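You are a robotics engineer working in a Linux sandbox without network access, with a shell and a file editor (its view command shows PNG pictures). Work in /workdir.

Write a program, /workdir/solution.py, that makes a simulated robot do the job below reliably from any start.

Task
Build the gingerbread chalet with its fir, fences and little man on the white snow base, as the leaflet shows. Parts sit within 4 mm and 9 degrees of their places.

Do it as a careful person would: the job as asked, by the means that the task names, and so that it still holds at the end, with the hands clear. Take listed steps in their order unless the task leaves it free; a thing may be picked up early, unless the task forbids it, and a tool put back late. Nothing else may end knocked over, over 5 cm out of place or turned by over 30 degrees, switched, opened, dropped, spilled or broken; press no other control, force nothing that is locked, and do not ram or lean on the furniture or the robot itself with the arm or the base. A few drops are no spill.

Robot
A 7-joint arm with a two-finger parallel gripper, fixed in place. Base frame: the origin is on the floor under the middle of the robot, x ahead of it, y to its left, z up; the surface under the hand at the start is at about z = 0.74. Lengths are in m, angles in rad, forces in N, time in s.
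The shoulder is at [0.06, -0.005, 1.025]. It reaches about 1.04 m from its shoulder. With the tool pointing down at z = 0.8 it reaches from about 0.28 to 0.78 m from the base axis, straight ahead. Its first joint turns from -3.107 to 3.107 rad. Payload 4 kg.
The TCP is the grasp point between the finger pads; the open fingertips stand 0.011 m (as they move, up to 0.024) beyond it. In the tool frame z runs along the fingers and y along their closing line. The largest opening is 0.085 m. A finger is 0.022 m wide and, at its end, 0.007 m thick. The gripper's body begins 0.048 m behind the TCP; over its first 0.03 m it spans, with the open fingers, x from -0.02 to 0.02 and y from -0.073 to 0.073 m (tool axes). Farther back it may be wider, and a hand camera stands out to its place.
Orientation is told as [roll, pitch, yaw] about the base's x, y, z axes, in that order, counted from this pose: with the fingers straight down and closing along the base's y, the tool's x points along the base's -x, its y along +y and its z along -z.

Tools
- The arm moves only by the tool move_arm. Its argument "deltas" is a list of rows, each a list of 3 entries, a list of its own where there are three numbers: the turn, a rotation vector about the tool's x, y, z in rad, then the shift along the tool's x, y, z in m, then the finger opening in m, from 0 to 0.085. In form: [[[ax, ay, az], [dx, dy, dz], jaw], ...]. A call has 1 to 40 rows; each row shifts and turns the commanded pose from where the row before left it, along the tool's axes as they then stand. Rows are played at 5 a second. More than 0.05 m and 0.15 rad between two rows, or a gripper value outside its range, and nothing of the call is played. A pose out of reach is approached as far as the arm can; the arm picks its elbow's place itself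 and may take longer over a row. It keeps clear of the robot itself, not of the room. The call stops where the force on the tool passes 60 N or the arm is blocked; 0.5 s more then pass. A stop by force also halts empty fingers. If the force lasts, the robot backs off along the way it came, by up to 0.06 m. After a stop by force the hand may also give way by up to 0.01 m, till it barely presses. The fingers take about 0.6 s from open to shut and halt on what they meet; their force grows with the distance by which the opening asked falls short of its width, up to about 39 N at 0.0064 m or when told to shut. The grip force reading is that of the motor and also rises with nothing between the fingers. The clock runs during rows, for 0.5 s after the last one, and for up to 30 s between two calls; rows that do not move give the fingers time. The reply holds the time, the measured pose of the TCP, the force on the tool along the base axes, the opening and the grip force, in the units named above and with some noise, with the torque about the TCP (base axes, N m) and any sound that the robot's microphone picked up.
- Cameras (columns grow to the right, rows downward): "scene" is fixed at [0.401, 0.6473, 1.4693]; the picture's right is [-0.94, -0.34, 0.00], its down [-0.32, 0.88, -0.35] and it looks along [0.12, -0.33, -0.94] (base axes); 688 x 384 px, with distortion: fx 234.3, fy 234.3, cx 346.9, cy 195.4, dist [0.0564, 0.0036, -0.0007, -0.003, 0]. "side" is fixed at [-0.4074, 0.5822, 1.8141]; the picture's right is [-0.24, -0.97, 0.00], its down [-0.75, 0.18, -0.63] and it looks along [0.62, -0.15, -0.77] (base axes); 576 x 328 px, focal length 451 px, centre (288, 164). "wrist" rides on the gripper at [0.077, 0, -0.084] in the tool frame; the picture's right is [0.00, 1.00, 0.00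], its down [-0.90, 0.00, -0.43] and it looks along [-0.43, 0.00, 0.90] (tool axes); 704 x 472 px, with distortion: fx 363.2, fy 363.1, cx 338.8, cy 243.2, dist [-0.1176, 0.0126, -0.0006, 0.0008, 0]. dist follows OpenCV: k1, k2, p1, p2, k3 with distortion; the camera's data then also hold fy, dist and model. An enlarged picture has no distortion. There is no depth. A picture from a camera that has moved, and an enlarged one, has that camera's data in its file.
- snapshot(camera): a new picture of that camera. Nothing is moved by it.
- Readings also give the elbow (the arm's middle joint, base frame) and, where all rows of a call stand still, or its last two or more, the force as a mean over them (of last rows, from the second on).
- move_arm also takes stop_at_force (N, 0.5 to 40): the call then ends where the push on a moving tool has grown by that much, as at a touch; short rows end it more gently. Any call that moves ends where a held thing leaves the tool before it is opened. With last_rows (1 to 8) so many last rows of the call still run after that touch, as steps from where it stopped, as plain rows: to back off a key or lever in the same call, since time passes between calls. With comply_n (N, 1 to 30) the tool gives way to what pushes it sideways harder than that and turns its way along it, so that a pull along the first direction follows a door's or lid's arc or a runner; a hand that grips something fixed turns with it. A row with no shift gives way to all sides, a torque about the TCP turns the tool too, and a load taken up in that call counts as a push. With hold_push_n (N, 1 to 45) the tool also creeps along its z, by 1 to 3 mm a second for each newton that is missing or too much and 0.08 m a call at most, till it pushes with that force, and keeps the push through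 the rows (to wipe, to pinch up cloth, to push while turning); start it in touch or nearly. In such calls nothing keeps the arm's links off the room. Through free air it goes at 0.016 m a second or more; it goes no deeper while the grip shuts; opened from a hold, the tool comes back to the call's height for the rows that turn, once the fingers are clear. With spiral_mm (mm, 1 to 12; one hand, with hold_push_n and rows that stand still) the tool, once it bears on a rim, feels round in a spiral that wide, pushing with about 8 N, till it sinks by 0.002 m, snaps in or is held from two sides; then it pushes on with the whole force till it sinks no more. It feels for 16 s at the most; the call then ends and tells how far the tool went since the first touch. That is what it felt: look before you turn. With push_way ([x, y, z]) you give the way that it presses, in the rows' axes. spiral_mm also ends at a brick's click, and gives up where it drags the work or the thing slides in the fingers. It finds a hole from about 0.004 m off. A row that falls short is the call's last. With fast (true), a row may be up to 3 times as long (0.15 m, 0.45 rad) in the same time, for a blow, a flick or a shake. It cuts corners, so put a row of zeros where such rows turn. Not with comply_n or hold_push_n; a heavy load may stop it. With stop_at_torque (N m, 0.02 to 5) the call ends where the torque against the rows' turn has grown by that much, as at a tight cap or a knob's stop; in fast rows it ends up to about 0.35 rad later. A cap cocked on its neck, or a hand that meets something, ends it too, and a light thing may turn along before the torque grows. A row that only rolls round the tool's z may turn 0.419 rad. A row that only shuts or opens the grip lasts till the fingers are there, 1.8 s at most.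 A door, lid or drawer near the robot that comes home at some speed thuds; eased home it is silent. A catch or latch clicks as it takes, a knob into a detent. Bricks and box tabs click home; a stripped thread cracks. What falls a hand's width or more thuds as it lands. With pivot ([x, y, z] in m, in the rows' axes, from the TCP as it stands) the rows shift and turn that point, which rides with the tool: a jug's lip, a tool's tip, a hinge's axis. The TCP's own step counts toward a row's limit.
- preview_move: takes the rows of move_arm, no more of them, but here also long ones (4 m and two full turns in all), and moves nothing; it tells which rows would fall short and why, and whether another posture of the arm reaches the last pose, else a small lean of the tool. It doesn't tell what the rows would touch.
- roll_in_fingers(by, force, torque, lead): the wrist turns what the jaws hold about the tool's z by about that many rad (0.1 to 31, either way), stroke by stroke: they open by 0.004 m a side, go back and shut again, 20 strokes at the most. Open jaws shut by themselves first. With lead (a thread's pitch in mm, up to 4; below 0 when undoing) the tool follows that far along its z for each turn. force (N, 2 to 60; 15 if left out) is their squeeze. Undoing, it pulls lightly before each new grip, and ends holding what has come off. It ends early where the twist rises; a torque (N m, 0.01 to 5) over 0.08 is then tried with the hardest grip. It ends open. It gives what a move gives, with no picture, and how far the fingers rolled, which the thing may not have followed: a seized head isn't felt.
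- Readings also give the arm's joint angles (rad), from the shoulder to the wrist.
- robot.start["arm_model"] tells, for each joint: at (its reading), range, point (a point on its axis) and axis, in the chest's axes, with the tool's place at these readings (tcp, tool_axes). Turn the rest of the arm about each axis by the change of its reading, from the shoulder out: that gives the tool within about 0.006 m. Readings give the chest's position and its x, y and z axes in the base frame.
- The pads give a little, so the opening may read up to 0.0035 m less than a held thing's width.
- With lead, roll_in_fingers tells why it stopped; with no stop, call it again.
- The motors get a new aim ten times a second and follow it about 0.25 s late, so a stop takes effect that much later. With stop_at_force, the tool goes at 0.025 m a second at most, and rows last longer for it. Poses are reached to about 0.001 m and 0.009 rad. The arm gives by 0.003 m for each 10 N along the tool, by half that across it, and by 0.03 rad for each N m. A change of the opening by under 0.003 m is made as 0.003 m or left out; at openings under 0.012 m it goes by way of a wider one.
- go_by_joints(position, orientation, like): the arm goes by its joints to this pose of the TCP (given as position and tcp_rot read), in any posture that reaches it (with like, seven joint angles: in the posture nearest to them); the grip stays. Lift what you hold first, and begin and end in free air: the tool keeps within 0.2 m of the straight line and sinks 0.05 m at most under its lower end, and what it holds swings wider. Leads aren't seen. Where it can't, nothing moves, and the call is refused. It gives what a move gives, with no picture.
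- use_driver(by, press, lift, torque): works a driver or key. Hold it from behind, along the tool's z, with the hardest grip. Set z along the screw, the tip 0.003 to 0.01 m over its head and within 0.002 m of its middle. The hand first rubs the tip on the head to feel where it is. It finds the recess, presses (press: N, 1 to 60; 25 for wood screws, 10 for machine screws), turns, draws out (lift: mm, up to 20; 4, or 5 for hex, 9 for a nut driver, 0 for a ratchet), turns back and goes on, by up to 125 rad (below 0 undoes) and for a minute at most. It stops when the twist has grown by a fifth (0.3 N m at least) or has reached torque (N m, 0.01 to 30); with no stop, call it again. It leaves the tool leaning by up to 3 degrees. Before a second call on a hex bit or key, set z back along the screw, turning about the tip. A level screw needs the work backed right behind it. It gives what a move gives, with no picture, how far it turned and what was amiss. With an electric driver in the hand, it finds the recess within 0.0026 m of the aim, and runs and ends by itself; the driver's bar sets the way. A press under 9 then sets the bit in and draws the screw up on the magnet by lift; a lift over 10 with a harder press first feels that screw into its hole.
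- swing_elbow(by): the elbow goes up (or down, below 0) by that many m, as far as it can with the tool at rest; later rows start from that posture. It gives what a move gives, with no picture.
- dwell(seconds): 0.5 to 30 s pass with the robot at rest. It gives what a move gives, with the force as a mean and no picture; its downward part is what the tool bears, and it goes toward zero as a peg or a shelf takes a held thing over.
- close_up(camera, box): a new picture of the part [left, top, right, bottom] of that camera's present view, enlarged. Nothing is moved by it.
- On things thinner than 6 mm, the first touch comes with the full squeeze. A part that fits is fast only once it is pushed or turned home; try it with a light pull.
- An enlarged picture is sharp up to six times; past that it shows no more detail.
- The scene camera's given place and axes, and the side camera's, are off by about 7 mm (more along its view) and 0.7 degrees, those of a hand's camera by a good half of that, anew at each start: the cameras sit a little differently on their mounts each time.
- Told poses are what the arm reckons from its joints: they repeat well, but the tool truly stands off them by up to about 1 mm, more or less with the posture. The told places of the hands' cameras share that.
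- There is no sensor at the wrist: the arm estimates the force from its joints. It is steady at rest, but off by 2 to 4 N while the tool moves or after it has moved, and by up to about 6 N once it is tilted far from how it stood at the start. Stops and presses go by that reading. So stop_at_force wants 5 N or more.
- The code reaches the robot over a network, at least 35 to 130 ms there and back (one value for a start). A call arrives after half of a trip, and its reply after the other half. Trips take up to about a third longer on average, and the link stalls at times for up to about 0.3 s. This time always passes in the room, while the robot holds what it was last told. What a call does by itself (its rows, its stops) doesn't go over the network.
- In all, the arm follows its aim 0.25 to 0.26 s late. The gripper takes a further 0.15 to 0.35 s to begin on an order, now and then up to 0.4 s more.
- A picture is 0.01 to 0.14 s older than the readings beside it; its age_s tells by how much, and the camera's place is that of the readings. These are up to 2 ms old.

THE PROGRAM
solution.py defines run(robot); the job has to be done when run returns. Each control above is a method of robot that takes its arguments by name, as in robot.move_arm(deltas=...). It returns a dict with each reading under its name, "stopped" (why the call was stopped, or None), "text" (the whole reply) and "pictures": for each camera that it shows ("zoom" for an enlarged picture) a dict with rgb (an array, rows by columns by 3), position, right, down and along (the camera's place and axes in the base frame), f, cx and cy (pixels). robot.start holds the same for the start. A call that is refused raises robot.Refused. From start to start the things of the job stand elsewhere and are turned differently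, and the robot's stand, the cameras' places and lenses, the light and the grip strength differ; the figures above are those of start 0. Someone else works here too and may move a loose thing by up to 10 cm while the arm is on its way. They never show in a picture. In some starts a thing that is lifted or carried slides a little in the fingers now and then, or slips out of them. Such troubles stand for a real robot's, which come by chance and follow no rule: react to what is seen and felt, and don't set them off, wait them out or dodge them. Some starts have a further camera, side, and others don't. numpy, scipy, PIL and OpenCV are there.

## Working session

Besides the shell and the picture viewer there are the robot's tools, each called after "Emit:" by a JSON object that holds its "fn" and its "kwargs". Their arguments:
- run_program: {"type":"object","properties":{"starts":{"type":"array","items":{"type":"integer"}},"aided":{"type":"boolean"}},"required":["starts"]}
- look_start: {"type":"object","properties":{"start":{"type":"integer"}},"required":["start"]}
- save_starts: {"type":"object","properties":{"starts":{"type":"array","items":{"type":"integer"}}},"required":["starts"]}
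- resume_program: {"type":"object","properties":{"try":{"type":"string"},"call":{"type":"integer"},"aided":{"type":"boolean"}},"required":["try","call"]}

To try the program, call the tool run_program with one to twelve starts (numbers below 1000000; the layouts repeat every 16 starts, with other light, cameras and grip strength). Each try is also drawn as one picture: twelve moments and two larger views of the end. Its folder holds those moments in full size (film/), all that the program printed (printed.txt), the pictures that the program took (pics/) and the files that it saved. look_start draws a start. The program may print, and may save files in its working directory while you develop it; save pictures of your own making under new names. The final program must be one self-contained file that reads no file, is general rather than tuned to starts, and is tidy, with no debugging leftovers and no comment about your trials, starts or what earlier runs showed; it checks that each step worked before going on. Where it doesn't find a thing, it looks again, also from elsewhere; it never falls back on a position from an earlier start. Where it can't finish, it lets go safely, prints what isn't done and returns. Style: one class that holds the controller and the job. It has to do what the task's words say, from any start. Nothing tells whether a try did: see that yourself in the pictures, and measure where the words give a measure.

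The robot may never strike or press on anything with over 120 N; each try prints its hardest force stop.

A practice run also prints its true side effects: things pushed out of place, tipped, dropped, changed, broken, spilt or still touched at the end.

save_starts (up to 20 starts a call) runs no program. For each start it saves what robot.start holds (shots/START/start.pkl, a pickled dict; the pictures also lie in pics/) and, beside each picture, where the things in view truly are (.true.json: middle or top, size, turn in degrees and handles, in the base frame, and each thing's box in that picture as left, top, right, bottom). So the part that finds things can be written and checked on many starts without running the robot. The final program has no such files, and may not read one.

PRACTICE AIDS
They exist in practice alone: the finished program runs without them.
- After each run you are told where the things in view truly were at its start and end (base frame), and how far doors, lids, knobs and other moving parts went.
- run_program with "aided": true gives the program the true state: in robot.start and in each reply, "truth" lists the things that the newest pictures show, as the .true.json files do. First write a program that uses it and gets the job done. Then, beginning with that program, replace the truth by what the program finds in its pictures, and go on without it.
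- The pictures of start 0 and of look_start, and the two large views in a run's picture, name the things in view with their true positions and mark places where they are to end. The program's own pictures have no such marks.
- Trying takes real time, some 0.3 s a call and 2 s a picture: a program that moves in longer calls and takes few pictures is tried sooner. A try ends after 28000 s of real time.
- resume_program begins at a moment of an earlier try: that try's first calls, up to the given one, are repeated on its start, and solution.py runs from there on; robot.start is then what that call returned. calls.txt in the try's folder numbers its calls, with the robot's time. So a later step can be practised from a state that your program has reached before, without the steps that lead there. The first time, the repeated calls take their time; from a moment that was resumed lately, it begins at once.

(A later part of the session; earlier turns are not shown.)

```bash
cd /workdir && cat src/c_job.py
```

```text
    def outline_of(self, body, grow=8.0):
        """Points that frame a body in a picture."""
        corners = carry(body.pose, body.shape.corners)
        return np.vstack([corners + grow * np.array(way) for way in product((-1, 1), repeat=3)])

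    def outlooks(self, part):
        """Up to three tool poses from which the camera sees a part, each adding the most to those before it."""
        middle, found, chosen = carry(part.pose, part.shape.middle), [], []
        for heading, lean in [(heading, 0.7) for heading in np.linspace(-2.4, 2.4, 9)] + [(-2.7, 0.35), (2.7, 0.35)]:
            tool = self.vantage(middle, 190, heading, lean)
            if tool is not None:
                view = Record(**{**vars(self.wrist), "pose": tool @ self.mount, "hand": hand(tool, WIDEST, False)})
                seen = self.outline(part, view)
                slope = np.c_[seen.outward, np.cross(seen.points - middle, seen.outward) / 30]
                found.append((tool, slope.T * seen.trust ** 2 @ slope / 3))
        known, last = np.eye(6), self.tool
        while found and len(chosen) < 3:
            best = np.argmax([np.linalg.slogdet(known + gain)[1] - 0.3 * np.linalg.norm(difference(last, tool)[3:])
                              for tool, gain in found])
            last, gain = found.pop(best)
            known = known + gain
            chosen.append(last)
        return chosen

    def find_at(self, part, where, sure=False):
        """Looks whether a part is at or near a pose, from one side and in doubt from more.

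        Less of its outline has to show where it is sure to have been put there.
        """
        part.pose, views = where, []
        bodies = [body for body in self.scene() if body is not part and body.shape is not SLOT_FLOOR]
        for tool in self.outlooks(part):
            if not self.travel(tool, WIDEST):
                continue
            views.append(self.look(self.outline_of(solid(part.shape, where), 15)))
            tried = []
            for shift, turn in ((1.5, 0.025), (6, 0.15))[:len(views)]:
                part.pose, spread = where, np.r_[[shift] * 3, turn, turn, turn * (part.kind != "candy")]
                support = self.fit(part, views, spread, 3.5 * shift, part.shape.middle)
                sunk = -min(clearance([part], [body], 0.1) for body in bodies)
                doubt = 0.02 * shift + max(0.0, 0.55 - self.filled(part, views)) + 0.1 * max(0.0, sunk - 2.5)
                tried.append((support - doubt, part.pose))
            support, part.pose = max(tried, key=lambda each: each[0])
            near = self.apart(part, where) < 0.5
            if support > 0.7 - (0.14 if sure and near else 0.08) * len(views) and (near or len(views) > 1):
                return True
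            if support < 0.1 * len(views):
                break
        part.pose = where
        return False

    @staticmethod
    def apart(part, where):
        """How far a part is from a pose, as a share of what is allowed."""
        middle = pose(part.shape.middle)
        miss = difference(where @ middle, part.pose @ middle)
        if part.kind == "candy":
            miss[3:] = np.cross(where[:3, 2], part.pose[:3, 2])
        return max(np.linalg.norm(miss[:3]) / 4, np.linalg.norm(miss[3:]) / np.radians(9))

    def locate(self, part, guesses):
        """Finds a part, trying the likely poses first and then about the way between them. Tells whether it did."""
        way = np.linspace(guesses[0][:3, 3], guesses[-1][:3, 3], 20)
        part.lost = not (any(self.find_at(part, where, sure=k == 0) for k, where in enumerate(guesses))
                         or any(self.find_near(part, point, guesses[0][:3, 2]) for point in self.sightings(part, way)))
        return not part.lost

    def sightings(self, part, way):
        """Looks all over the board, then again from other sides, and gives points at which a lost part may be."""
        part.lost, given = True, []
        for heading, lean in ((0, 0.45), (1.5, 0.3), (-1.5, 0.3)):
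            views = [self.look_at(carry(self.board.pose, (x, -20, 0)), 360, heading, lean) for x in (-250, 0, 250)]
            limit = len(given) + 4
            for point in self.blotches(part, [view for view in views if view], way):
                if len(given) < limit and all(np.linalg.norm(point - other) > 35 for other in given):
                    given.append(point)
                    yield point

    def best_pose(self, part, views, point):
        """The support and the pose, turned in any way, that suit the views best for a part about a point."""
        middle, rolling, tried, poses = part.shape.middle, part.kind != "candy", [], []
        stances = [np.eye(4), UPRIGHT] + [pose(turn=(lean, 0, 0)) @ pose(turn=UP * tilt)
                                          for lean in (0.8, 1.5) for tilt in (0, 1.5, -1.5)]
        seeds = [pose(point + self.random.normal(size=3) * 12, UP * heading) @ stance @ pose(-middle)
                 for heading in np.radians(np.arange(0, 360, 30)) for stance in (stances if rolling else [UPRIGHT])]
        for where in self.likely_poses(part, views, seeds, (14, 14, 10, 0.2, 0.2, 0.25 * rolling)):
            corners = carry(where, part.shape.corners)
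            if all(abs(corners - carry(other, part.shape.corners)).max() > 6 for other in poses):
                poses.append(where)
        for where, facing in product(poses[:14], (np.eye(4), ABOUT_FACE)[:1 + (part.kind == "roof")]):
            part.pose = where @ facing
            support = self.fit(part, views, (3, 3, 3, 0.1, 0.1, 0.08 * rolling), 10, middle)
            tried.append((support * self.filled(part, views) ** 0.5 + 0.04 * part.pose[2, 2], part.pose))
        return max(tried, key=lambda each: each[0])

    def find_near(self, part, point, facing):
        """Looks whether a part lies or stands about a point. Of two faces that look alike, it keeps this one ahead."""
        around = point + 90 * np.array(list(product((-1, 1), (-1, 1), (0, 0.5))))
        views = [self.look_at(point, 240, heading, 0.4, around) for heading in (-1.8, 0, 1.8)]
        views = [view for view in views if view]
        support, where = self.best_pose(part, views, point) if views else (0.0, None)
        if support < 0.3 or not self.find_at(part, where, sure=support > 0.5):
            return False
        if part.kind != "roof" and part.pose[:3, 2] @ facing < 0:
            part.pose = part.pose @ ABOUT_FACE
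        height = self.over_ground(part, part.pose)
        part.pose = shifted(part.pose, -UP * height * (abs(height) < 3))
        return True

    # ------------------------------------------------------------------------------ planning

    @staticmethod
    def lies_flat(part):
        return part.kind != "candy" and abs(part.pose[2, 2]) > 0.8

    def grips(self, part):
        """The ways to hold a part, each with a cost, the tool's pose in the part's axes and the width held.

        Only an exact grip will do to put the part in its place.
        """
        kind, half, holds = part.kind, part.shape.high[2], []
        tilts = np.radians(np.arange(-60, 61, 10))
        x_axis, y_axis, z_axis = np.eye(3)
        if kind == "candy":
            holds = [(abs(tilt) + 0.1 * k + abs(z) / 20, x_axis, (0, 0, z), tilt, depth - pad_corner(tilt),
                      2 * CANDY_RADIUS) for tilt in tilts for k, depth in enumerate((3.5, 2.2)) for z in (0, -20, 20)]
        for cost, spot, depths in FACE_GRIPS.get(kind, ()):
            holds += [(cost + 0.1 * k + abs(tilt), z_axis, (*spot, 0), tilt, depth, 2 * half)
                      for tilt in tilts for k, depth in enumerate(depths)]
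        for cost, spot, width, depths in EDGE_GRIPS.get(kind, ()):
            holds += [(cost + 0.1 * k + abs(tilt), x_axis, (0, *spot), tilt, depth, width)
                      for tilt in tilts for k, depth in enumerate(depths)]
        if kind == "roof":
            holds += [(0.5 + 0.2 * k + 0.3 * abs(tilt), y_axis, (-3 * np.sin(tilt), 39, pad_corner(tilt) - depth),
                       tilt, 0, ROOF_WIDTH) for tilt in tilts for k, depth in enumerate((8, 3.3, 2.2))]
        exact = len(holds)
        if self.lies_flat(part) and kind != "roof":
            spot, width = FLAT_GRIPS[kind]
            holds += [(1 + 0.5 * k, x_axis, (0, spot - 11 * np.cos(tilt) * (tilt > 0), pad_corner(tilt) + over - half),
                       np.pi / 2 - tilt, 0, width) for tilt in tilts[tilts >= 0] for k, over in enumerate((1.9, 3.5))]
        for (k, (cost, closing, spot, tilt, depth, width)), side in product(enumerate(holds), (-1, 1)):
            way = pose(turn=closing * tilt)[:3, :3] @ -(z_axis if closing is y_axis else y_axis)
            tool = frame(np.cross(side * closing, way), side * closing, way, spot + (depth - fingertip(width)) * way)
            askew = tool[2 if closing is y_axis else 1, 0] * (-0.3 if closing is y_axis else 1.5)
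            yield Record(cost=cost + max(0.0, askew), tool=tool, width=width, exact=k < exact)
            if self.lies_flat(part) and part.pose[2, 2] < 0 and (closing is y_axis or k >= exact):
                yield Record(cost=cost, tool=ABOUT_FACE @ tool, width=width, exact=False)

    def goals(self, part, place):
        """The spots at which a part is in this place on the base."""
        stance = inverse(UPRIGHT) if part.kind == "roof" else np.eye(4)
        return [spot_at(self.base.pose @ each @ inverse(stance), stance, GATES[part.kind], place=each,
                        drop=3.5 * (part.kind == "candy"))
                for each in ([place, place @ ABOUT_FACE] if part.kind in TWO_FACED else [place])]

    def stands(self, part):
        """The spots at which a part can be set down in an empty stand."""
        gates = [gate(RAIL_HEIGHT, (0, 0, part.shape.high[2]), lean=0.26, room=2.2)] * (part.kind != "candy")
        owners = [other for other in self.parts if other is part or other.place is not None
                  and (part.kind, other.kind) in (("roof", "roof"), ("roof", "wall"))]
        return [spot_at(owner.stand @ facing, stance, gates, 0.4 * (owner.kind != part.kind))
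                for owner, facing, stance in product(owners, (np.eye(4), ABOUT_FACE), self.stances(part))]

    @staticmethod
    def stances(part):
        """The ways in which a part can stand: on its foot, and a roof also on its ends."""
        return [np.eye(4)] + [pose((side * 39, 58, 0), (0, 0, side * np.pi / 2))
                              for side in (-1, 1) if part.kind == "roof"]

    def clearings(self, part):
        """The free spots on the board and the base at which a part that lies flat can be stood up or laid turned."""
        facing = np.eye(4) if part.pose[2, 2] > 0 else ABOUT_FACE
        flat = inverse(UPRIGHT) @ pose(part.shape.high[2] * UP) @ facing @ pose(-part.shape.middle)
        places = [self.board.pose @ pose((x, -112, 0)) for x in (-320, -200, 240)]
        places.append(self.base.pose @ pose((70, -12, 0)))
        spots = [spot_at(where @ pose(turn=UP * heading) @ UPRIGHT, stance, risk=1.0) for where, heading, stance
                 in product(places, np.radians(np.arange(0, 360, 45)), [flat] + self.stances(part)[-1:])]
        return [spot for spot in spots if clearance([solid(part.shape, shifted(spot.seat @ spot.stance, 5 * UP))],
                                                    self.obstacles(part)) > 4]

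    def origin(self, part, place):
        """The spot at which a part is now."""
        spot = min(self.stands(part) + self.goals(part, place),
                   key=lambda spot: self.apart(part, spot.seat @ spot.stance))
        if self.apart(part, spot.seat @ spot.stance) > 5:
            spot = spot_at(pose(part.pose[:3, 3]) @ UPRIGHT)
        return spot_at(spot.seat, inverse(spot.seat) @ part.pose, spot.gates)

    @staticmethod
    def entry(spot):
        """The distance from a spot within which a part must keep to its way."""
        return max([0.0] + [each.height for each in spot.gates])

    def effort(self, part, spot, grip, things):
        """How awkward a grip is on a part at a spot (a cost), or None where it is out of reach or has no room."""
        way, entry = spot.seat[:3, 1], self.entry(spot)
        where = shifted(spot.seat @ spot.stance, way * spot.drop)
        lifted = [shifted(where @ grip.tool, way * by) for by in (entry / 2, entry + HOVER)]
        backed = [where @ grip.tool @ pose((0, 0, -by)) for by in (0, 20, BACK_OFF)]
        postures, steepness = [], -backed[0][2, 2]
        if steepness < 0.4 or spot.place is not None and not grip.exact:
            return None
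        for end in (backed[0], lifted[-1], backed[-1]):
            postures.append(self.posture(end))
            if postures[-1] is None:
                return None
        opened = min(WIDEST, grip.width + (TAKING_ROOM if spot.place is None else LEAVING_ROOM))
        room, itself = 4.5, [solid(part.shape, where)]
        for poses, gap, bodies in ((backed, opened, things + itself), ([backed[0]] + lifted, grip.width, things)):
            for end in poses:
                room = clearance(hand(end, gap), bodies, room)
                if room < 1.5:
                    return None
        strain = max(max(0.0, 0.5 - q[3]) + max(0.0, q[5] - 1.8) + max(0.0, abs(q[6]) - 2.6) for q in postures)
        eye = (lifted[-1] @ self.mount)[:3, 3]
        sight = carry(where, part.shape.points[::20]) + way * (entry + 2) - eye
        hidden = (first_hits(things, eye, unit(sight))[1] < np.linalg.norm(sight, axis=1) - 3).mean()
        return (0.1 * (4.5 - room) + 0.3 * strain + 0.005 * abs(postures[0][6]) + 2 * hidden
                + 2 * max(0.0, 0.65 - steepness) + spot.risk)

    def plan(self, part, place):
        """The first leg of the easiest way to bring a part to its place, if need be by way of other spots."""
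        things, grips = self.obstacles(part), sorted(self.grips(part), key=lambda grip: grip.cost)
        spots = [self.origin(part, place)] + self.goals(part, place)
        onward = dict.fromkeys(range(1, len(spots)), 0.0)
        spots += self.stands(part) + (self.clearings(part) if self.lies_flat(part) else [])
        stops = range(len(onward) + 1, len(spots))
        effort = lru_cache(None)(lambda spot, k: self.effort(part, spots[spot], grips[k], things))

        def leg(known, other):
            best = (np.inf, 0)
            for k, grip in enumerate(grips):
                if grip.cost < best[0] and effort(known, k) is not None and effort(other, k) is not None:
                    best = min(best, (grip.cost + effort(known, k) + effort(other, k), k))
            return best

        for _ in range(3):
            cost, k, spot = min((first + rest, k, spot) for spot, rest in onward.items() for first, k in [leg(0, spot)])
            if cost < np.inf:
                return Record(cost=cost, grip=grips[k].tool, width=grips[k].width, origin=spots[0], goal=spots[spot])
            onward = {stop: min(2 + rest + leg(spot, stop)[0] for spot, rest in onward.items()) for stop in stops}
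            onward = {stop: rest for stop, rest in onward.items() if rest < np.inf}
            if not onward:
                break
        return None

    def best_order(self, parts, places):
        """The order of a step's places in which its parts are the easiest to put in."""
        def cost(order):
            poses, total = [part.pose for part in parts], 0.0
            for part, place in zip(parts, order):
                plan = self.plan(part, place)
                total += plan.cost if plan else 100.0
                part.pose, part.place = self.base.pose @ place, place
            for part, where in zip(parts, poses):
                part.pose, part.place = where, None
            return total

        return min((places, places[::-1]), key=cost) if len(places) > 1 else places

    # ------------------------------------------------------------------------------ handling

    def grasp(self, part, width):
        """Shuts the fingers on a part, again and again, till they hold it lightly. Tells whether they do.

        The force that one closing gives scatters. A firm grip is the last resort for gingerbread, which it dents;
        it would break the other parts.
        """
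        soft = part.colour == "ginger"
        across = soft and width > 60
        for attempt in range(0 if across and part.kind == "gable" else 45):
            squeeze = 0.75 if part.colour == "green" else 1.6 if across else 0.8
            squeeze += soft * max(0, attempt - 12) * (0.02 if across else 0.005)
            enough = max(1.7, (2.7 if across or width < 12 else 2.1) - 0.1 * max(0, attempt - 28))
            self.set_jaw(width - squeeze)
            if self.squeeze > 9 and soft:
                break
            if enough - 0.5 < self.squeeze < 9 and enough < self.grip_force() < 9:
                return abs(self.gap - width) < 3
            self.set_jaw(width + 5)
        if not soft:
            return False
        self.set_jaw(min(self.jaw - 3, width - (4.6 if across else 2)))
        return self.grip_force() > 2 and abs(self.gap - width) < 6

    def grip_force(self):
        """The grip force as a mean of some readings."""
        readings = []
        for _ in range(3):
            self.set_jaw(self.jaw)
            readings.append(self.squeeze)
        return np.mean(readings)

    def holds(self):
        """Whether the fingers still press on the part that they took."""
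        return self.held is not None and (self.squeeze > 1.5 and not self.stopped or self.grip_force() > 0.7)

    def pick(self, part, plan, sure):
        """Takes a part with the planned grip and lifts it clear. Tells whether the hand holds it."""
        back = pose((0, 0, -BACK_OFF))
        if not self.travel(part.pose @ plan.grip @ back, plan.width + TAKING_ROOM):
            return False
        spread = (2, 0.3, 2, 0.02, 0.02, 0) if part.kind != "candy" else (2, 0.5, 3, 0, 0.02, 0)
        spread = abs(plan.origin.stance[:3, :3].T) @ np.reshape(spread, (2, 3)).T
        views = [self.look(self.outline_of(part))]
        support = self.fit(part, views, spread.T.ravel() * (0.4 if sure else 1), 7)
        if (support < 0.5 or self.filled(part, views) < 0.5) and not sure:
            return False
        take = part.pose @ plan.grip
        if not (self.follow([take @ back]) and self.follow([take], step=10, stop_at_force=10)
                and self.settle(take, 0.8) and self.grasp(part, plan.width)):
            self.let_go(plan.width)
            return False
        miss = difference(take, self.tool) * (1, 0, 1, 0, 1, 0)
        self.held, part.grip, part.place = part, plan.grip @ pose(miss[:3], miss[3:]), None
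        part.support, part.play = 0.8, FIRST_PLAY
        pressed = (part.shape.points - part.shape.middle) @ plan.grip[:3, 1] * (part.shape.faces[0] @ plan.grip[:3, 1])
        part.trim = -0.023 * pressed * (plan.width == ROOF_WIDTH)  # a roof gives across its width
        self.pull_out(part, plan.origin)
        return self.holds()

    def pull_out(self, part, spot):
        """Takes the held part clear of a spot, the way that it goes in."""
        height = carry(inverse(spot.seat), (self.aim @ inverse(part.grip) @ inverse(spot.stance))[:3, 3])[1]
        self.follow([shifted(self.aim, spot.seat[:3, 1] * max(0.0, self.entry(spot) + HOVER - height))], step=6)

    def let_go(self, width):
        """Opens the fingers and draws them back."""
        self.set_jaw(width + LEAVING_ROOM)
        self.held = None
        self.follow([self.aim @ pose((0, 0, -BACK_OFF))], step=12)

    def watch(self, part, points=None):
        """Looks how the held part sits in the fingers. Gives the view and how the part has moved, in its own axes."""
        before, outline = part.grip, self.outline_of(solid(part.shape, self.tool @ inverse(part.grip)), 5)
        view = self.look(outline if points is None else np.vstack([outline, points]))
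        part.pose, tried = self.tool @ inverse(before), []
        closing, pads = np.round(abs(before[:3, 1])), carry(before, (0, 0, fingertip(self.gap) - 6))
        (across, down, turn), part.play = part.play, PLAY
        loose = np.r_[(across + (down - across) * abs(part.pose[2, :3])) * (1 - closing), turn * closing]
        self.fit(part, [view], np.r_[0.4 * closing, 0.006 * (1 - closing)], 2.5, pads)
        centred = part.pose
        for scale in (1, 3.3):
            part.pose = centred
            support = self.fit(part, [view], scale * loose, 2 + 3.6 * scale, pads)
            tried.append((support - 0.09 * scale, support, part.pose))
            if support > part.support - 0.15:
                break
        _, part.support, part.pose = max(tried, key=lambda each: each[0])
        part.grip = inverse(part.pose) @ self.tool
        edges = self.edges(part, view, 1.2)
        if edges:  # the next view is compared with this one, so that flaws of the outline don't pass for a slide
            offsets, merit = self.nearest_edges(edges, 0.0, 0.5)
            part.trim[edges.index] = np.clip(part.trim[edges.index] + offsets * (merit > 0.1), -1, 1)
        return view, before @ inverse(part.grip)

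    def study(self, part, goal, reach):
        """Looks at the held part and the base in one picture, so that their errors cancel."""
        view, _ = self.watch(part, self.outline_of(solid(part.shape, goal.seat @ goal.stance), 25))
        if goal.place is not None:
            self.base_moved |= self.fit(self.base, [view], (1.5, 1.5, 0.3, 0.001, 0.001, 0.01), reach) < 0.45
            goal.seat = self.base.pose @ goal.place @ inverse(goal.stance)

    @staticmethod
    def holding(part, goal, where):
        """The tool's pose that has the held part at this pose in the axes of its seat."""
        return goal.seat @ where @ goal.stance @ part.grip

    def threading(self, part, goal, tight, aside):
        """The tool's poses that take the held part up to a gate and through it, leaning as far as there is room."""
        things = self.obstacles(part)
        upright = self.holding(part, goal, pose((0, tight.height - 2, 0)))
        room = min(2.5, clearance(hand(upright, self.gap), things) - 0.3)
        seen = np.sign((goal.stance @ part.grip @ self.mount)[0, 3])
        shares = (1.0, 0.7, 0.4, 0.0)
        for tip, share, face in product(np.outer(shares, (seen, -seen)).ravel(), shares, tight.faces):
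            corner = tight.corner * (np.sign(tip), 1, face)
            towards = tight.room * np.sign([tip * tight.wall * tight.tilt, 0, face * share * tight.lean])

            def dipped(depth, along, across, tilt, lean):
                at = corner + aside + (0, tight.height - depth, tight.beside) + towards * (along, 0, across)
                turn = pose(turn=(face * lean * share * tight.lean, 0, 0)) @ pose(turn=(0, 0, -tip * tilt * tight.tilt))
                return self.holding(part, goal, pose(at) @ turn @ pose(-corner))

            highest, lowest = dipped(-3, -1, -1, 1, 1), dipped(2, 0, 0, 1, 1)
            if all(self.posture(end) is not None for end in (highest, lowest)):
                if clearance(hand(lowest, self.gap), things) > room:
                    break
        stages = [(-3, 0, 0, 0, 0), (-3, -1, -1, 1, 1), (1.4, -1, -1, 1, 1)]
        if tip * tight.tilt:
            stages += [(1.4, 0.7, -1, 1, 1), (1.6, 0.5, -1, 0, 1)]
        if share * tight.lean:
            stages += [(1.6, 0.25, 0.5, 0, 1), (3.0, 0.15, 0.35, 0, 0)]
        stages = np.array(stages + [(3.5, 0, 0, 0, 0)])
        legs = []
        for before, after in zip(stages, stages[1:]):
            count = int(abs(after - before) @ (0.4, 0, 0, 20 * tight.tilt, 20 * tight.lean)) + 1
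            legs.append([dipped(*stage) for stage in np.linspace(before, after, count + 1)[1:]])
        return [dipped(*stages[0])] + legs[0], [tool for leg in legs[1:] for tool in leg + leg[-1:]]

    def went_in(self, part, goal, path):
        """Follows a path into a spot. Tells whether the part went along and was not pushed back in the fingers."""
        if not self.follow(path, step=3, stop_at_force=10) or not self.holds():
            return False
        corners, moved = part.shape.corners, self.watch(part)[1]
        pushed = abs((carry(moved, corners) - corners) @ goal.stance[1, :3]).max()
        return pushed < (1.5 if goal.gates else 4.0) and np.linalg.norm(difference(np.eye(4), moved)[3:]) < 0.09

    def release_height(self, part, goal):
        """How close to its seat the hand can take the held part, as it now sits in the fingers; None if not close."""
        things = self.obstacles(part)
        for height in goal.drop + np.array([0.5, 2.0, 3.5, 5.0]):
            if clearance(hand(self.holding(part, goal, pose((0, height, 0))), self.gap), things) > 0.8:
                return height
        return None

    def thread(self, part, goal, tight):
        """Takes the held part through a gate; where it doesn't go through, it tries anew a little aside."""
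        for attempt in range(5):
            if goal.place is not None and self.release_height(part, goal) is None:
                break
            aside = self.random.normal(size=3) * (1, 0, 1) * min(0.3 * attempt, 0.7)
            approach, passage = self.threading(part, goal, tight, aside)
            if (self.follow(approach, step=8, stop_at_force=12) and self.settle(approach[-1], 0.5)
                    and self.went_in(part, goal, passage)):
                return True
            self.follow([shifted(self.aim, 6 * goal.seat[:3, 1])], step=3)
            if not self.holds():
                break
            self.study(part, goal, 2)
            if part.support < 0.3:
                break
        return False

    def put(self, part, goal):
        """Takes the held part to a spot and down into its seat. Tells whether it is there, still held."""
        entry, on_base = self.entry(goal), goal.place is not None
        if on_base and self.base_moved or not self.cross(self.holding(part, goal, pose((0, entry + HOVER, 0)))):
            return False
        for height, step in ((entry + HOVER, 25), (entry + goal.drop + 5, 8)):
            if not self.holds():
                return False
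            self.study(part, goal, 6)
            target = self.holding(part, goal, pose((0, height, 0)))
            if on_base and self.base_moved or not self.follow([target], step=step, stop_at_force=25):
                return False
        self.study(part, goal, 2)
        if all(self.thread(part, goal, tight) for tight in goal.gates):
            height = self.release_height(part, goal) or goal.drop + 5
            if self.went_in(part, goal, [self.holding(part, goal, pose((0, height, 0)))]) or not on_base:
                return self.holds()
        self.pull_out(part, goal)
        return False

    def set_down(self, part, spot):
        """Lowers a part that goes into no seat onto the spot that it came from, so that it is not dropped."""
        if self.travel(self.holding(part, spot, pose((0, self.entry(spot) + HOVER, 0)))):
            self.follow([self.holding(part, spot, pose((0, self.entry(spot), 0)))], step=3, stop_at_force=6)

    def seated(self, part, place):
        """The pose on the base in which a part is all the way down in this place, or None if it is not."""
        for goal in self.goals(part, place):
            where, middle = goal.seat @ goal.stance, part.shape.middle
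            if self.apart(part, where) < 1 and (carry(part.pose, middle) - carry(where, middle))[2] < 1.9:
                return goal.place
        return None

    def bring(self, part, place):
        """Brings a part to its place, starting anew after each mishap. Tells whether it is there."""
        for attempt in range(8):
            plan = self.plan(part, place)
            if plan is None:
                return False
            guesses = [part.pose]
            if self.pick(part, plan, sure=attempt > 0):
                guesses.append(plan.goal.seat @ plan.goal.stance)
            for goal in (plan.goal, plan.goal, plan.origin):
                if self.holds() and self.put(part, goal):
                    leans = (0, 0.35, -0.35) if goal.risk else (0,)
                    guesses = [goal.seat @ pose(turn=(lean, 0, 0)) @ goal.stance for lean in leans] + guesses[:1]
                    break
            else:
                if self.holds():
                    self.set_down(part, plan.origin)
            if self.held:
                self.let_go(plan.width)
            if self.base_moved and not self.find_base() or not self.locate(part, guesses):
                return False
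            part.place = self.seated(part, place)
            if part.place is not None:
                return True
        return False

    def missing(self):
        """The kinds of the parts that are not in their places."""
        return [part.kind for part in self.parts if part.place is None]

    def build(self):
        """Does the leaflet's steps in their order and tells what, if anything, is left undone."""
        if not self.survey():
            print("Nothing is built: the snow base on its board was not found.")
            return
        for kind, _, _, places in STEPS:
            if RESTS_ON.get(kind) in self.missing():
                continue
            parts = [part for part in self.parts if part.kind == kind]
            for part, place in 2 * list(zip(parts, self.best_order(parts, places))):  # one may be in the other's way
                if part.place is None and not part.lost:
                    self.bring(part, place)
        self.withdraw()
        print("Not in place: " + ", ".join(self.missing()) if self.missing() else "The chalet is built.")


def run(robot):
    ChaletBuilder(robot).build()
```

```bash
cd /workdir && cat src/b_cls.py
```

```text
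# ----------------------------------------------------------------------------------- the job

class ChaletBuilder:
    """Looks, plans and moves: takes the parts from their stands and builds the chalet."""

    def __init__(self, robot):
        self.robot = robot
        self.read(robot.start)
        self.aim, self.jaw = self.tool, min(self.gap, WIDEST)
        self.wrist = self.view_of(robot.start["pictures"]["wrist"])
        self.mount = inverse(self.tool) @ self.wrist.pose
        model, chest = robot.start["arm_model"], 1000 * np.array(robot.start["chest position"])
        self.arm = Record(rest=np.array(model["at"]), limits=np.array(model["range"]),
                          points=1000 * np.array(model["point"]) + chest, axes=unit(np.array(model["axis"])),
                          tool=frame(*model["tool_axes"], at=1000 * np.array(model["tcp"]) + chest))
        self.table = solid(TABLE, np.eye(4), "marble")
        self.board = self.base = self.held = None
        self.adrift, self.base_moved, self.balance = True, False, np.ones(3)
        self.rails, self.parts = [], []
        self.random = np.random.default_rng(0)

    # ------------------------------------------------------------------------------ the arm

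    def read(self, reply):
        """Takes over the readings of a reply."""
        turn = Rotation.from_euler("xyz", reply["tcp_rot"]).as_matrix() @ TOOL_DOWN
        self.tool = frame(*turn.T, at=1000 * np.array(reply["position"]))
        self.gap, self.squeeze = 1000 * reply["finger_gap"], reply["finger_force"]
        self.joints = np.array(reply["joint angles"])
        self.force = np.array(reply["ft_force"])
        self.stopped = reply.get("stopped")

    def chain(self, joints):
        """The tool's pose and each joint's point and axis at these joint angles."""
        arm, total, points, axes = self.arm, np.eye(4), [], []
        for point, axis, angle in zip(arm.points, arm.axes, joints - arm.rest):
            points.append(carry(total, point))
            axes.append(total[:3, :3] @ axis)
            step = pose(turn=axis * angle)
            step[:3, 3] = point - step[:3, :3] @ point
            total = total @ step
        return total @ arm.tool, np.array(points), np.array(axes)

    def posture(self, tool):
        """Joint angles, elbow up, that reach this pose with some room to spare, or None."""
        wrist = tool[:3, 3] - 310 * tool[:3, 2] - self.arm.points[1]
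        if np.linalg.norm(wrist) > 733:
            return None
        bearing, heading = np.arctan2(wrist[1], wrist[0]), np.arctan2(-tool[0, 1], tool[1, 1])
        joints = np.array([bearing, 0.6, 0, 1.3, 0, 1.2, (heading - bearing) % (2 * np.pi) - np.pi])
        free = [0, 1, 3, 4, 5, 6]
        for _ in range(30):
            now, points, axes = self.chain(joints)
            error = np.r_[tool[:3, 3] - now[:3, 3], 300 * now[:3, :3] @ difference(now, tool)[3:]]
            if np.linalg.norm(error) < 0.3:
                joints[6] = (joints[6] + np.pi) % (2 * np.pi) - np.pi
                room = np.minimum(joints - self.arm.limits[:, 0], self.arm.limits[:, 1] - joints)
                return joints if room.min() > 0.08 and joints[5] > 0.15 else None
            slope = np.r_[np.cross(axes, now[:3, 3] - points).T, 300 * axes.T][:, free]
            step = slope.T @ np.linalg.solve(slope @ slope.T + 10 * np.eye(6), error)
            joints[free] += step * min(1, 0.5 / abs(step).max())
        return None

    def follow(self, path, jaw=None, step=35.0, rest=0, **options):
        """Moves through the poses in straight lines. Tells whether it got to the end without a stop."""
        self.jaw = self.jaw if jaw is None else min(jaw, WIDEST)
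        rows = []
        for target in path:
            start, whole = self.aim, difference(self.aim, target)
            count = int(max(np.linalg.norm(whole[:3]) / step, np.linalg.norm(whole[3:]) / 0.13)) + 1
            for k in range(count):
                ahead = between(start, target, (k + 1) / count)
                change, self.aim = difference(self.aim, ahead), ahead
                rows.append([change[3:].tolist(), (change[:3] / 1000).tolist(), self.jaw / 1000])
        rows += [[[0, 0, 0], [0, 0, 0], self.jaw / 1000]] * rest
        for first in range(0, len(rows), 40):
            try:
                self.read(self.robot.move_arm(deltas=rows[first:first + 40], **options))
            except self.robot.Refused:
                self.stopped = "refused"
            if self.stopped:
                break
        miss = difference(self.aim, self.tool)
        arrived = not self.stopped and np.linalg.norm(miss[:3]) < 4 and np.linalg.norm(miss[3:]) < 0.03
        if not arrived:
            self.aim, self.adrift = self.tool, True
        return arrived

    def set_jaw(self, jaw):
        self.follow([], jaw, rest=1)

    def settle(self, target, within):
        """Corrects the aim at a pose while the tool reads farther off it than allowed."""
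        for _ in range(4):
            miss = self.tool[:3, 3] - target[:3, 3]
            if np.abs(miss).max() <= within:
                break
            self.aim = shifted(self.aim, 0.7 * miss)
            if not self.follow([target]):
                return False
        return True

    def load(self, tool, gap=None):
        """The bodies that move with the tool at this pose."""
        bodies = hand(tool, self.gap if gap is None else gap)
        if self.held:
            bodies.append(solid(self.held.shape, tool @ inverse(self.held.grip)))
        return bodies

    def aloft(self, tool, height):
        """The pose over this one at which all of the load is above the height, drawn in till it is in reach."""
        lowest = min(carry(body.pose, body.shape.corners)[:, 2].min() for body in self.load(tool, 0))
        tool = shifted(tool, UP * max(0.0, height - lowest))
        inward = unit((self.arm.points[1] - tool[:3, 3]) * (1, 1, 0))
        for pull in range(0, 120, 10):
            joints = self.posture(shifted(tool, inward * pull))
            if joints is not None:
                return shifted(tool, inward * pull), joints
        return tool, None

    def travel(self, target, jaw=None):
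        """Goes to a pose: straight if it is near and the way is free, else from above. Tells whether it got there."""
        near, things = difference(self.aim, target), self.obstacles()
        if np.linalg.norm(near[:3]) < 150 and np.linalg.norm(near[3:]) < 0.4 and not self.adrift:
            gaps = (self.gap, self.gap if jaw is None else jaw)
            if all(clearance(self.load(between(self.aim, target, share), gap), things) > 8
                   for share in np.linspace(0.1, 1, 7) for gap in gaps):
                return self.follow([target], jaw)
        return self.cross(target, jaw) and self.follow([target], step=25, stop_at_force=25)

    def cross(self, target, jaw=None):
        """Goes over the top of all things to a pose above the target. Tells whether it got there."""
        things = self.obstacles()
        top = max([TABLE_HEIGHT + 120] + [carry(part.pose, part.shape.corners)[:, 2].max()
                                           for part in self.parts if part is not self.held])
        for extra in (25, 50, 80, 120, 170):
            (start, first), (end, last) = self.aloft(self.aim, top + extra), self.aloft(target, top + extra)
            if last is None:
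                return False
            first = self.joints.copy() if first is None else first
            first[6] += 2 * np.pi * round((self.joints[6] - first[6]) / (2 * np.pi))
            count = int(np.abs(last - first).max() / 0.12) + 2
            arch = [self.chain(first + (last - first) * k / count)[0] for k in range(1, count)]
            if all(clearance(self.load(tool), things, 20) >= 15 for tool in arch[::2]):
                break
        if not self.follow([start], step=25):
            return False
        if self.adrift:
            self.straighten(start, first)
        if not self.follow(arch + [end], jaw) and self.stopped:
            return False
        self.straighten(end, last if self.adrift else self.joints)
        return not self.adrift

    def straighten(self, tool, joints):
        """Takes up a pose in the posture nearest to these joint angles; the aim is then known exactly again."""
        angles = Rotation.from_matrix(tool[:3, :3] @ TOOL_DOWN).as_euler("xyz")
        try:
            self.read(self.robot.go_by_joints(position=(tool[:3, 3] / 1000).tolist(), orientation=angles.tolist(),
                                              like=joints.tolist()))
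        except self.robot.Refused:
            return
        self.aim, self.adrift = (self.tool, True) if self.stopped else (tool, False)

    def withdraw(self):
        """Takes the open hand well above everything."""
        self.follow([self.aloft(self.aim, TABLE_HEIGHT + 280)[0]], step=25)
        self.set_jaw(WIDEST)

    # ---------------------------------------------------------------------------- the scene

    def scene(self):
        """All bodies that a camera may see, as far as they are known."""
        bodies = [self.table] + [body for body in (self.board, self.base) if body] + self.rails
        if self.base:
            bodies.append(solid(SLOT_FLOOR, self.base.pose, "slot"))
        return bodies + [part for part in self.parts if not part.lost]

    def obstacles(self, without=None):
        """All that the hand and its load must keep clear of."""
        bodies = [body for body in self.scene() if body is not without and body is not self.held]
        return bodies + ([solid(LEAFLET_ROOM, self.board.pose @ SIDEWAYS)] if self.board else [])

    def over_ground(self, body, poses):
        """How high a body would hover over the table, the board or the base at each of these poses."""
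        corners = body.shape.corners @ poses[..., :3, :3].swapaxes(-1, -2) + poses[..., None, :3, 3]
        ground = np.full(corners.shape[:-1], TABLE_HEIGHT)
        for slab in (self.board, self.base):
            if slab is not body:
                over = (abs(carry(inverse(slab.pose), corners)) < slab.shape.high)[..., :2].all(-1)
                ground[over] = slab.pose[2, 3]
        return (corners[..., 2] - ground).min(-1)

    def relocate(self, body, where):
        """Gives a body a new pose; the parts built on the base go with it."""
        if body is self.base:
            motion = where @ inverse(body.pose)
            for part in self.parts:
                if part.place is not None:
                    part.pose = motion @ part.pose
        body.pose = where

    def lay_out(self):
        """Expects each part in its stand on the board."""
        self.rails, self.parts = [], []
        for kind, colour, stands, _ in STEPS:
            shape = SHAPES[kind]
            for x, y in stands:
                stand = self.board.pose @ pose((x, y, 0))
                if kind == "candy":
                    cradle = prism([rectangle(10, 24)], 0, 12, spacing=5)
                    self.rails += [solid(cradle, stand @ pose((side, 0, 0)), "rail") for side in (-35, 35)]
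                    stand = stand @ pose((0, 0, 14.5), (0, 0, np.pi / 2))
                else:
                    foot = 2 * shape.corners[shape.corners[:, 1] < 1, 0].max()
                    rail = prism([rectangle(min(foot, 104), 8)], 0, RAIL_HEIGHT, spacing=5)
                    self.rails += [solid(rail, stand @ pose((0, side * (shape.high[2] + 4.5), 0)), "rail")
                                   for side in (-1, 1)]
                self.parts.append(Record(kind=kind, shape=shape, colour=colour, stand=stand @ UPRIGHT,
                                         pose=stand @ UPRIGHT, grip=None, support=0, place=None, lost=False))

    # -------------------------------------------------------------------------------- seeing

    @staticmethod
    def view_of(picture, where=None):
        """A picture with its camera's data, at the told pose or at the one given."""
        if where is None:
            where = frame(picture["right"], picture["down"], picture["along"], 1000 * np.array(picture["position"]))
            where[:3, :3] = Rotation.from_matrix(where[:3, :3]).as_matrix()
        rgb = np.asarray(picture["rgb"], np.float32)
        return Record(pose=where, focal=picture["f"], centre=np.array([picture["cx"], picture["cy"]]) - 0.5,
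                      bend=picture.get("dist", (0, 0)), size=np.array(rgb.shape[1::-1]), hand=[],
                      light=cv2.GaussianBlur(rgb, (0, 0), 0.7) + 12)

    def look(self, points=None):
        """A picture from the wrist camera, enlarged to these points."""
        self.wrist.pose = self.tool @ self.mount
        low, high = np.zeros(2), self.wrist.size - 1.0
        if points is not None:
            pixels = project(self.wrist, points)
            half = np.maximum(np.ptp(np.clip(pixels, low, high), axis=0) / 2 + 10, high / 10)
            middle = (np.clip(pixels, low, high).min(0) + np.clip(pixels, low, high).max(0)) / 2
            low, high = np.maximum(middle - half, low), np.minimum(middle + half, high)
        reply = self.robot.close_up(camera="wrist", box=[int(v) for v in (*low, *high)])
        view = self.view_of(reply["pictures"]["zoom"], self.wrist.pose)
        view.tool, view.hand = self.tool, hand(self.tool, self.gap, whole=False)
        return view

    def outline(self, body, view):
        """The points of a body's outline that a view shows, each with the step in colour to be expected there.

        Of a held part, which is seen edge on, the corners within the outline count as well.
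        """
        shape, turn, eye, held = body.shape, body.pose[:3, :3], view.pose[:3, 3], body is self.held
        points = carry(body.pose, shape.points)
        rays = unit(points - eye)
        side, cap = (normals @ turn.T for normals in shape.faces)
        border = np.where(shape.hole_rim, dot(cap, rays) < 0, dot(side, rays) * dot(cap, rays) < 0)
        mark = shape.radius > 0
        corner = (shape.along[:, 2] > 0.5) & (dot(side, cap) < 0.8) & ~mark & held
        crease = corner & (dot(side, rays) < 0)
        along = shape.along @ turn.T
        outward = np.cross(along, rays)
        mark &= (shape.radius < 1) | (abs(unit(outward) @ turn[:, 2]) < 0.8)
        index = np.flatnonzero((border | crease | mark) & in_picture(view, project(view, points), 6)
                               & (np.linalg.norm(outward, axis=1) > 0.2))
        points, along, outward, side, cap, rim, border, corner, mark = (
            each[index] for each in (points, along, unit(outward), side, cap, shape.hole_rim, border, corner, mark))
        outward[dot(outward, side + cap * ~rim[:, None]) < 0] *= -1
        points += outward * shape.radius[index, None]
        depth = np.linalg.norm(points - eye, axis=1)

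        others = [other for other in self.scene() if other is not body]
        bodies = [body] + others + view.hand
        probes = unit(np.vstack([points + outward * by for by in (-0.8, 0.05, 1.0)]) - eye)
< truncated lines 276-355 >
... outline lies on the views' edges; gives the share of the outline that does.

        The spread tells how far off it may be along and about its own axes, the reach how far its edges may be.
        """
        spread, expected, support = np.maximum(spread, 1e-5), body.pose @ pose(pivot), 0.0
        for stage, span in enumerate([reach] + [span for span in (4.0, 2.0, 1.2) if span < reach]):
            found = [edges for edges in (self.edges(body, view, span) for view in views) if edges]
            if sum(len(edges.points) for edges in found) < 8:
                return 0.0
            edges = Record(**{name: np.concatenate([vars(e)[name] for e in found]) for name in vars(found[0])})
            axes = body.pose @ pose(pivot)
            outward, arms = edges.outward @ axes[:3, :3], carry(inverse(axes), edges.points)
            slope, telling = (np.c_[way, np.cross(arms, way)] for way in (outward, outward * (abs(outward) > 0.3)))
            trusted = telling.T * edges.trust
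            leverage = dot(trusted.T @ np.linalg.inv(trusted @ telling + np.diag(0.3 / spread ** 2)), telling)
            say = np.clip(leverage, 1e-4, 0.15)
            drift, step = difference(expected, axes), np.zeros(6)
            if stage == 0:
                step = spread * self.best_guess(edges.strength, slope * spread / edges.pitch, say)
            for slack in np.geomspace(span / 4, max(span / 10, 0.15), 6):
                slack = np.maximum(slack, 0.7 * edges.blur)
                offsets, merit = self.nearest_edges(edges, (slope @ step)[:, None], slack)
                weighted = trusted * merit / np.maximum(0.3, 1.4 * edges.blur[:, 0]) ** 2
                step = np.linalg.solve(weighted @ slope + np.diag(spread ** -2.0),
                                       weighted @ offsets - drift / spread ** 2)
            self.relocate(body, axes @ pose(step[:3], step[3:]) @ inverse(pose(pivot)))
            close = abs(edges.offsets - (slope @ step)[:, None]) < np.maximum(0.45, 1.2 * edges.blur)
            support = np.average((close * edges.peaks).any(1), weights=say)
        return support

    def best_guess(self, strength, slope, say):
        """Tries motions at random and gives the one that puts the outline's points on the strongest edges."""
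        merit, best = gaussian_filter1d(np.clip(strength, 0, 0.8), 2.0, axis=1), np.zeros(6)
        for kept in (0.0, 0.4, 0.6, 0.7):
            guesses = self.random.normal(size=(1500, 6)) * self.random.uniform(0.2, 1.4, (1500, 1))
            guesses = np.vstack([best, np.where(self.random.random(guesses.shape) < kept, best, guesses)])
            columns = np.clip(np.rint(60 + guesses @ slope.T).astype(int), 0, 120)
            best = guesses[np.argmax(merit[np.arange(len(slope)), columns] @ say / say.sum()
                                     - 0.007 * dot(guesses, guesses))]
        return best

    def likeness(self, body, view):
        """A coarse chart of where a view shows a body's colour and nothing known has it, and the points it shows."""
        pixels = np.dstack(np.meshgrid(*(np.arange(0, size, CHART_STEP) for size in view.size)))
        local = np.c_[((pixels - view.centre) / view.focal).reshape(-1, 2), np.ones(pixels[..., 0].size)]
        eye, rays = view.pose[:3, 3], unit(local @ view.pose[:3, :3].T)
        others = [other for other in self.obstacles(body) if other.shape is not SLOT_FLOOR] + view.hand
        which, far = first_hits(others, eye, rays)
        image = np.uint8(np.clip(view.light[::CHART_STEP, ::CHART_STEP] * self.balance - 12, 0, 255))
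        radius = max(body.shape.high - body.shape.low) * view.focal / np.median(far) / CHART_STEP
        seen, around = tint(image), tint(cv2.medianBlur(image, 2 * int(min(1.3 * radius, 100)) + 1))
        own = tint([RED, WHITE] if body.colour == "candy" else COLOURS[body.colour])
        unlike, chart = np.linalg.norm(seen[:, None] - own, axis=2).min(1), np.zeros(len(rays), np.float32)
        for k, other in enumerate(others):
            here = which == k
            if other.colour and here.any():
                usual = np.median(seen[here], axis=0) if here.mean() > 0.1 else tint(COLOURS[other.colour])
                strange = np.minimum(*(np.linalg.norm(seen[here] - each, axis=1) for each in (usual, around[here])))
                chart[here] = np.clip((np.minimum(strange, 0.4) - unlike[here]) / 0.2, -1, 1)
        points = eye + rays * np.minimum(far, 3000)[:, None]
        return chart.reshape(pixels.shape[:2]), points.reshape(*pixels.shape[:2], 3)

    def blotches(self, body, views, way):
        """Points on and round the board at which the views show a body's colour: plain ones near a way come first."""
        found = []
        for view in views:
            chart, points = self.likeness(body, view)
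            offsets = carry(inverse(self.board.pose), points)
            on_table = (offsets[..., 1] > -175) & (abs(offsets) < (500, 250, 200)).all(2)
            merit = cv2.GaussianBlur(np.maximum(chart, 0) * on_table, (0, 0), 2.5)
            peaks = (merit == cv2.dilate(merit, np.ones((15, 15)))) & (merit > 0.05)
            for strength, point in zip(merit[peaks], points[peaks]):
                aside = np.linalg.norm((way - point)[:, :2], axis=1).min()
                found.append((strength / (1 + (aside / 70) ** 2), point))
        return [point for _, point in sorted(found, key=lambda each: -each[0])]

    def likely_poses(self, body, views, seeds, spread):
        """Moves each seed pose till the body would cover what has its colour in the views. The best come first."""
        shape, charts = body.shape, [self.likeness(body, view)[0] for view in views]
        points, size = self.scatter(shape, 120) - shape.middle, shape.high - shape.low
        seeds = np.array(seeds) @ pose(shape.middle)
        for scale in np.geomspace(1, 0.07, 36):
            steps = self.random.normal(size=(30, 6)) * (self.random.random((30, 6)) < 0.6) * spread * scale
            trials = seeds[:, None] @ np.array([np.eye(4)] + [pose(step[:3], step[3:]) for step in steps])
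            turns, places = trials[..., :3, :3], trials[..., :3, 3]
            height = self.over_ground(body, trials @ pose(-shape.middle))
            places[..., 2] += np.clip(height, 0, RAIL_HEIGHT) - height
            cloud, merit = points @ turns.swapaxes(-1, -2) + places[..., None, :], 0.0
            for view, chart in zip(views, charts):
                sight = np.einsum("...ji,...j->...i", turns, places - view.pose[:3, 3])
                area = abs(sight) @ (1 / size) / np.linalg.norm(sight, axis=-1) ** 3
                votes = sample(chart, project(view, cloud).reshape(-1, len(points), 2) / CHART_STEP)
                merit = merit + area * votes.mean(1).reshape(area.shape)
            seeds = trials[np.arange(len(seeds)), merit.argmax(1)]
        return seeds[np.argsort(-merit.max(1))] @ pose(-shape.middle)

    @staticmethod
    def from_above(view, image, height, corner, size, cell):
        """An image of a view as a map of the level plane at this height, and where the map is in the view."""
        x, y = np.meshgrid(corner[0] + cell * np.arange(size[0]), corner[1] + cell * np.arange(size[1]))
        points = np.dstack([x, y, np.full(x.shape, height)])
        pixels = project(view, points)
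        return sample(image, pixels), in_picture(view, pixels) & (carry(inverse(view.pose), points)[..., 2] > 50)

    @staticmethod
    def match(chart, corner, cell, layers, headings):
        """The best place and heading on a map for a pattern of weighted outlines: (merit, x, y, heading)."""
        radius = int(max(np.hypot(*np.vstack(loops).T).max() for loops, _ in layers) / cell) + 2
        best = (-np.inf,)
        for heading in headings:
            pattern = np.zeros((2 * radius + 1,) * 2, np.float32)
            for loops, weight in layers:
                mask = np.zeros(pattern.shape, np.uint8)
                turned = [np.array(loop) @ pose(turn=(0, 0, heading))[:2, :2].T for loop in loops]
                cv2.fillPoly(mask, [np.int32(16 * (loop / cell + radius)) for loop in turned], 255, cv2.LINE_AA, 4)
                pattern += weight * (mask / mask.sum(dtype=np.float32))
            merit = cv2.filter2D(np.float32(chart), -1, pattern, borderType=cv2.BORDER_CONSTANT)
            _, top, _, (column, row) = cv2.minMaxLoc(merit)
            best = max(best, (top, corner[0] + cell * column, corner[1] + cell * row, heading))
        return best

    def spot_base(self, view):
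        """Where a view shows the base's pattern of dark slots in white: (merit, pose)."""
        corner, cell, height = (100, -700), 4.0, TABLE_HEIGHT + BOARD_THICKNESS + BASE_THICKNESS
        red, seen = self.from_above(view, np.log(view.light[..., 0]), height, corner, (225, 375), cell)
        around = cv2.morphologyEx(red, cv2.MORPH_CLOSE, np.ones((7, 7), np.uint8))
        chart = np.clip(around - red, 0, 1) * seen
        merit, x, y, heading = self.match(chart, corner, cell, ((BASE.loops[1:], 1), (BASE.loops, -2)),
                                          np.radians(np.arange(0, 360, 4)))
        return merit, pose((x, y, height), (0, 0, heading))

    def spot_board(self, views):
        """Where the views show the tan board round the base, its back away from the robot."""
        corner, cell, total, count = self.base.pose[:2, 3] - 600, 4.0, 0, 1e-6
        height = self.base.pose[2, 3] - BASE_THICKNESS
        for view in views:
            tan = np.log(view.light[..., 0] / view.light[..., 2])
            white = np.median(sample(tan, project(view, carry(self.base.pose, SLOT_FLOOR.points))[None]))
            chart, seen = self.from_above(view, np.clip((tan - white) / 0.15 - 1.5, -1, 1), height,
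                                          corner, (300, 300), cell)
            total, count = total + chart * seen, count + seen
        rims = [rectangle(780 + grow, 300 + grow) for grow in (-60, 0, 50)]
        _, x, y, heading = self.match(total / count, corner, cell, ((rims[:2], 1), (rims[1:], -1)),
                                      np.radians(np.arange(0, 180, 1.0)))
        if np.dot((x, y), (-np.sin(heading), np.cos(heading))) < 0:
            heading += np.pi
        return pose((x, y, height), (0, 0, heading))

    def vantage(self, point, distance, heading=0.0, lean=0.0):
        """A free tool pose from which the camera looks at a point, or None.

        The heading counts from the camera's being on the hand's far side, the lean from looking straight down.
        """
        bearing = np.arctan2(point[1], point[0])
        for turn, further in product((0, 0.4, -0.4, 0.8, -0.8, 1.3, -1.3), (0, 50)):
            camera = pose(point, (0, 0, bearing + heading + turn + np.pi / 2)) @ pose(turn=(np.pi + lean, 0, 0))
            tool = camera @ pose((0, 0, -distance - further), (0, 0, np.pi)) @ inverse(self.mount)
            if self.posture(tool) is not None and clearance(self.load(tool, WIDEST), self.obstacles(), 20) >= 20:
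                return tool
        return None

    def look_at(self, point, distance, heading=0.0, lean=0.0, points=None):
        """Goes to where the camera sees a point and takes a picture; None where it can't get there."""
        tool = self.vantage(point, distance, heading, lean)
        if tool is None or not self.travel(tool, None if self.held else WIDEST):
            return None
        return self.look(points)

    def survey(self):
        """Finds the base and the board, and how the wrist camera sits on its mount. Tells whether it did."""
        views = [self.view_of(picture) for picture in self.robot.start["pictures"].values()]
        spotted = sorted((self.spot_base(view) for view in views), key=lambda found: -found[0])
        points = [where[:3, 3] for _, where in spotted]
        points += [np.array([x, y, points[0][2]]) for x, y in arc(0, 0, 520, -50, 50, 3)]
        self.withdraw()
        for point in points:
            view = self.look_at(point, 420)
            if view:
                self.base = solid(BASE, self.spot_base(view)[1], "snow")
                if self.fit(self.base, [view], (5, 5, 9, 0.004, 0.004, 0.04), 14) > 0.5:
                    break
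        else:
            return False
        snow = project(view, carry(self.base.pose, SLOT_FLOOR.points))
        self.balance = (np.array(COLOURS["snow"]) + 12) / np.median(sample(view.light, snow[None])[0], axis=0)
        views = [view, views[0]]
        self.board = solid(BOARD, self.spot_board(views), "board")
        self.lay_out()
        self.calibrate()
        for heading, lean in ((0, 0), (1.4, 0.25), (-1.4, 0.25)):
            self.board.pose = self.spot_board(views)
            ends = [self.look_at(carry(self.board.pose, (x, -10, 0)), 340, heading, lean) for x in (250, -250)]
            ends = [view for view in ends if view]
            found = self.fit(self.board, ends, (8, 8, 0.3, 0, 0, 0.02), 25) > 0.4
            self.lay_out()
            if found:
                return True
            views += ends
        return False

    def find_base(self):
        """Finds the base after it has been moved. Tells whether it did."""
        before = self.base.pose
        seeds = [shifted(before, (x, y, 0)) for x, y in product((-60, 0, 60), repeat=2)]
        for heading, lean in ((0, 0), (1.4, 0.25), (-1.4, 0.25)):
            view = self.look_at(before[:3, 3], 400, heading, lean)
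            if view:
                self.relocate(self.base, self.likely_poses(self.base, [view], seeds, (25, 25, 0, 0, 0, 0.15))[0])
                if self.fit(self.base, [view], (5, 5, 0.3, 0, 0, 0.04), 14) > 0.5:
                    self.base_moved = False
                    return True
                self.relocate(self.base, before)
        return False

    def calibrate(self):
        """Sees the base from several sides and finds the camera's mount that makes the views agree."""
        sights = []
        for heading, lean in ((-1.5, -0.1), (-1.5, 0.55), (0, 0.55), (0, -0.1), (1.5, -0.1), (1.5, 0.55)):
            view = self.look_at(self.base.pose[:3, 3], 235, heading, lean, carry(self.base.pose, BASE.corners))
            if view and self.fit(self.base, [view], (7, 7, 5, 0.01, 0.01, 0.015), 16) > 0.5:
                sights.append((view.tool, inverse(view.pose) @ self.base.pose))
        mount, base = self.mount, self.base.pose
        heading = np.arctan2(base[1, 0], base[0, 0])

        def poses(x):
            return mount @ pose(x[:3], x[3:6] / 200), pose(base[:3, 3] + x[6:9], (0, 0, heading + x[9] / 200))

        def misses(x):
            trial, where = poses(x)
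            return np.concatenate([difference(where, tool @ trial @ seen) * (1, 1, 1, 150, 150, 150)
                                   for tool, seen in sights] + [x[:3] / 12, x[3:6] / 5, x[6:] / 100])

        self.mount, self.base.pose = poses(least_squares(misses, np.zeros(10), loss="soft_l1", f_scale=0.6).x)
```

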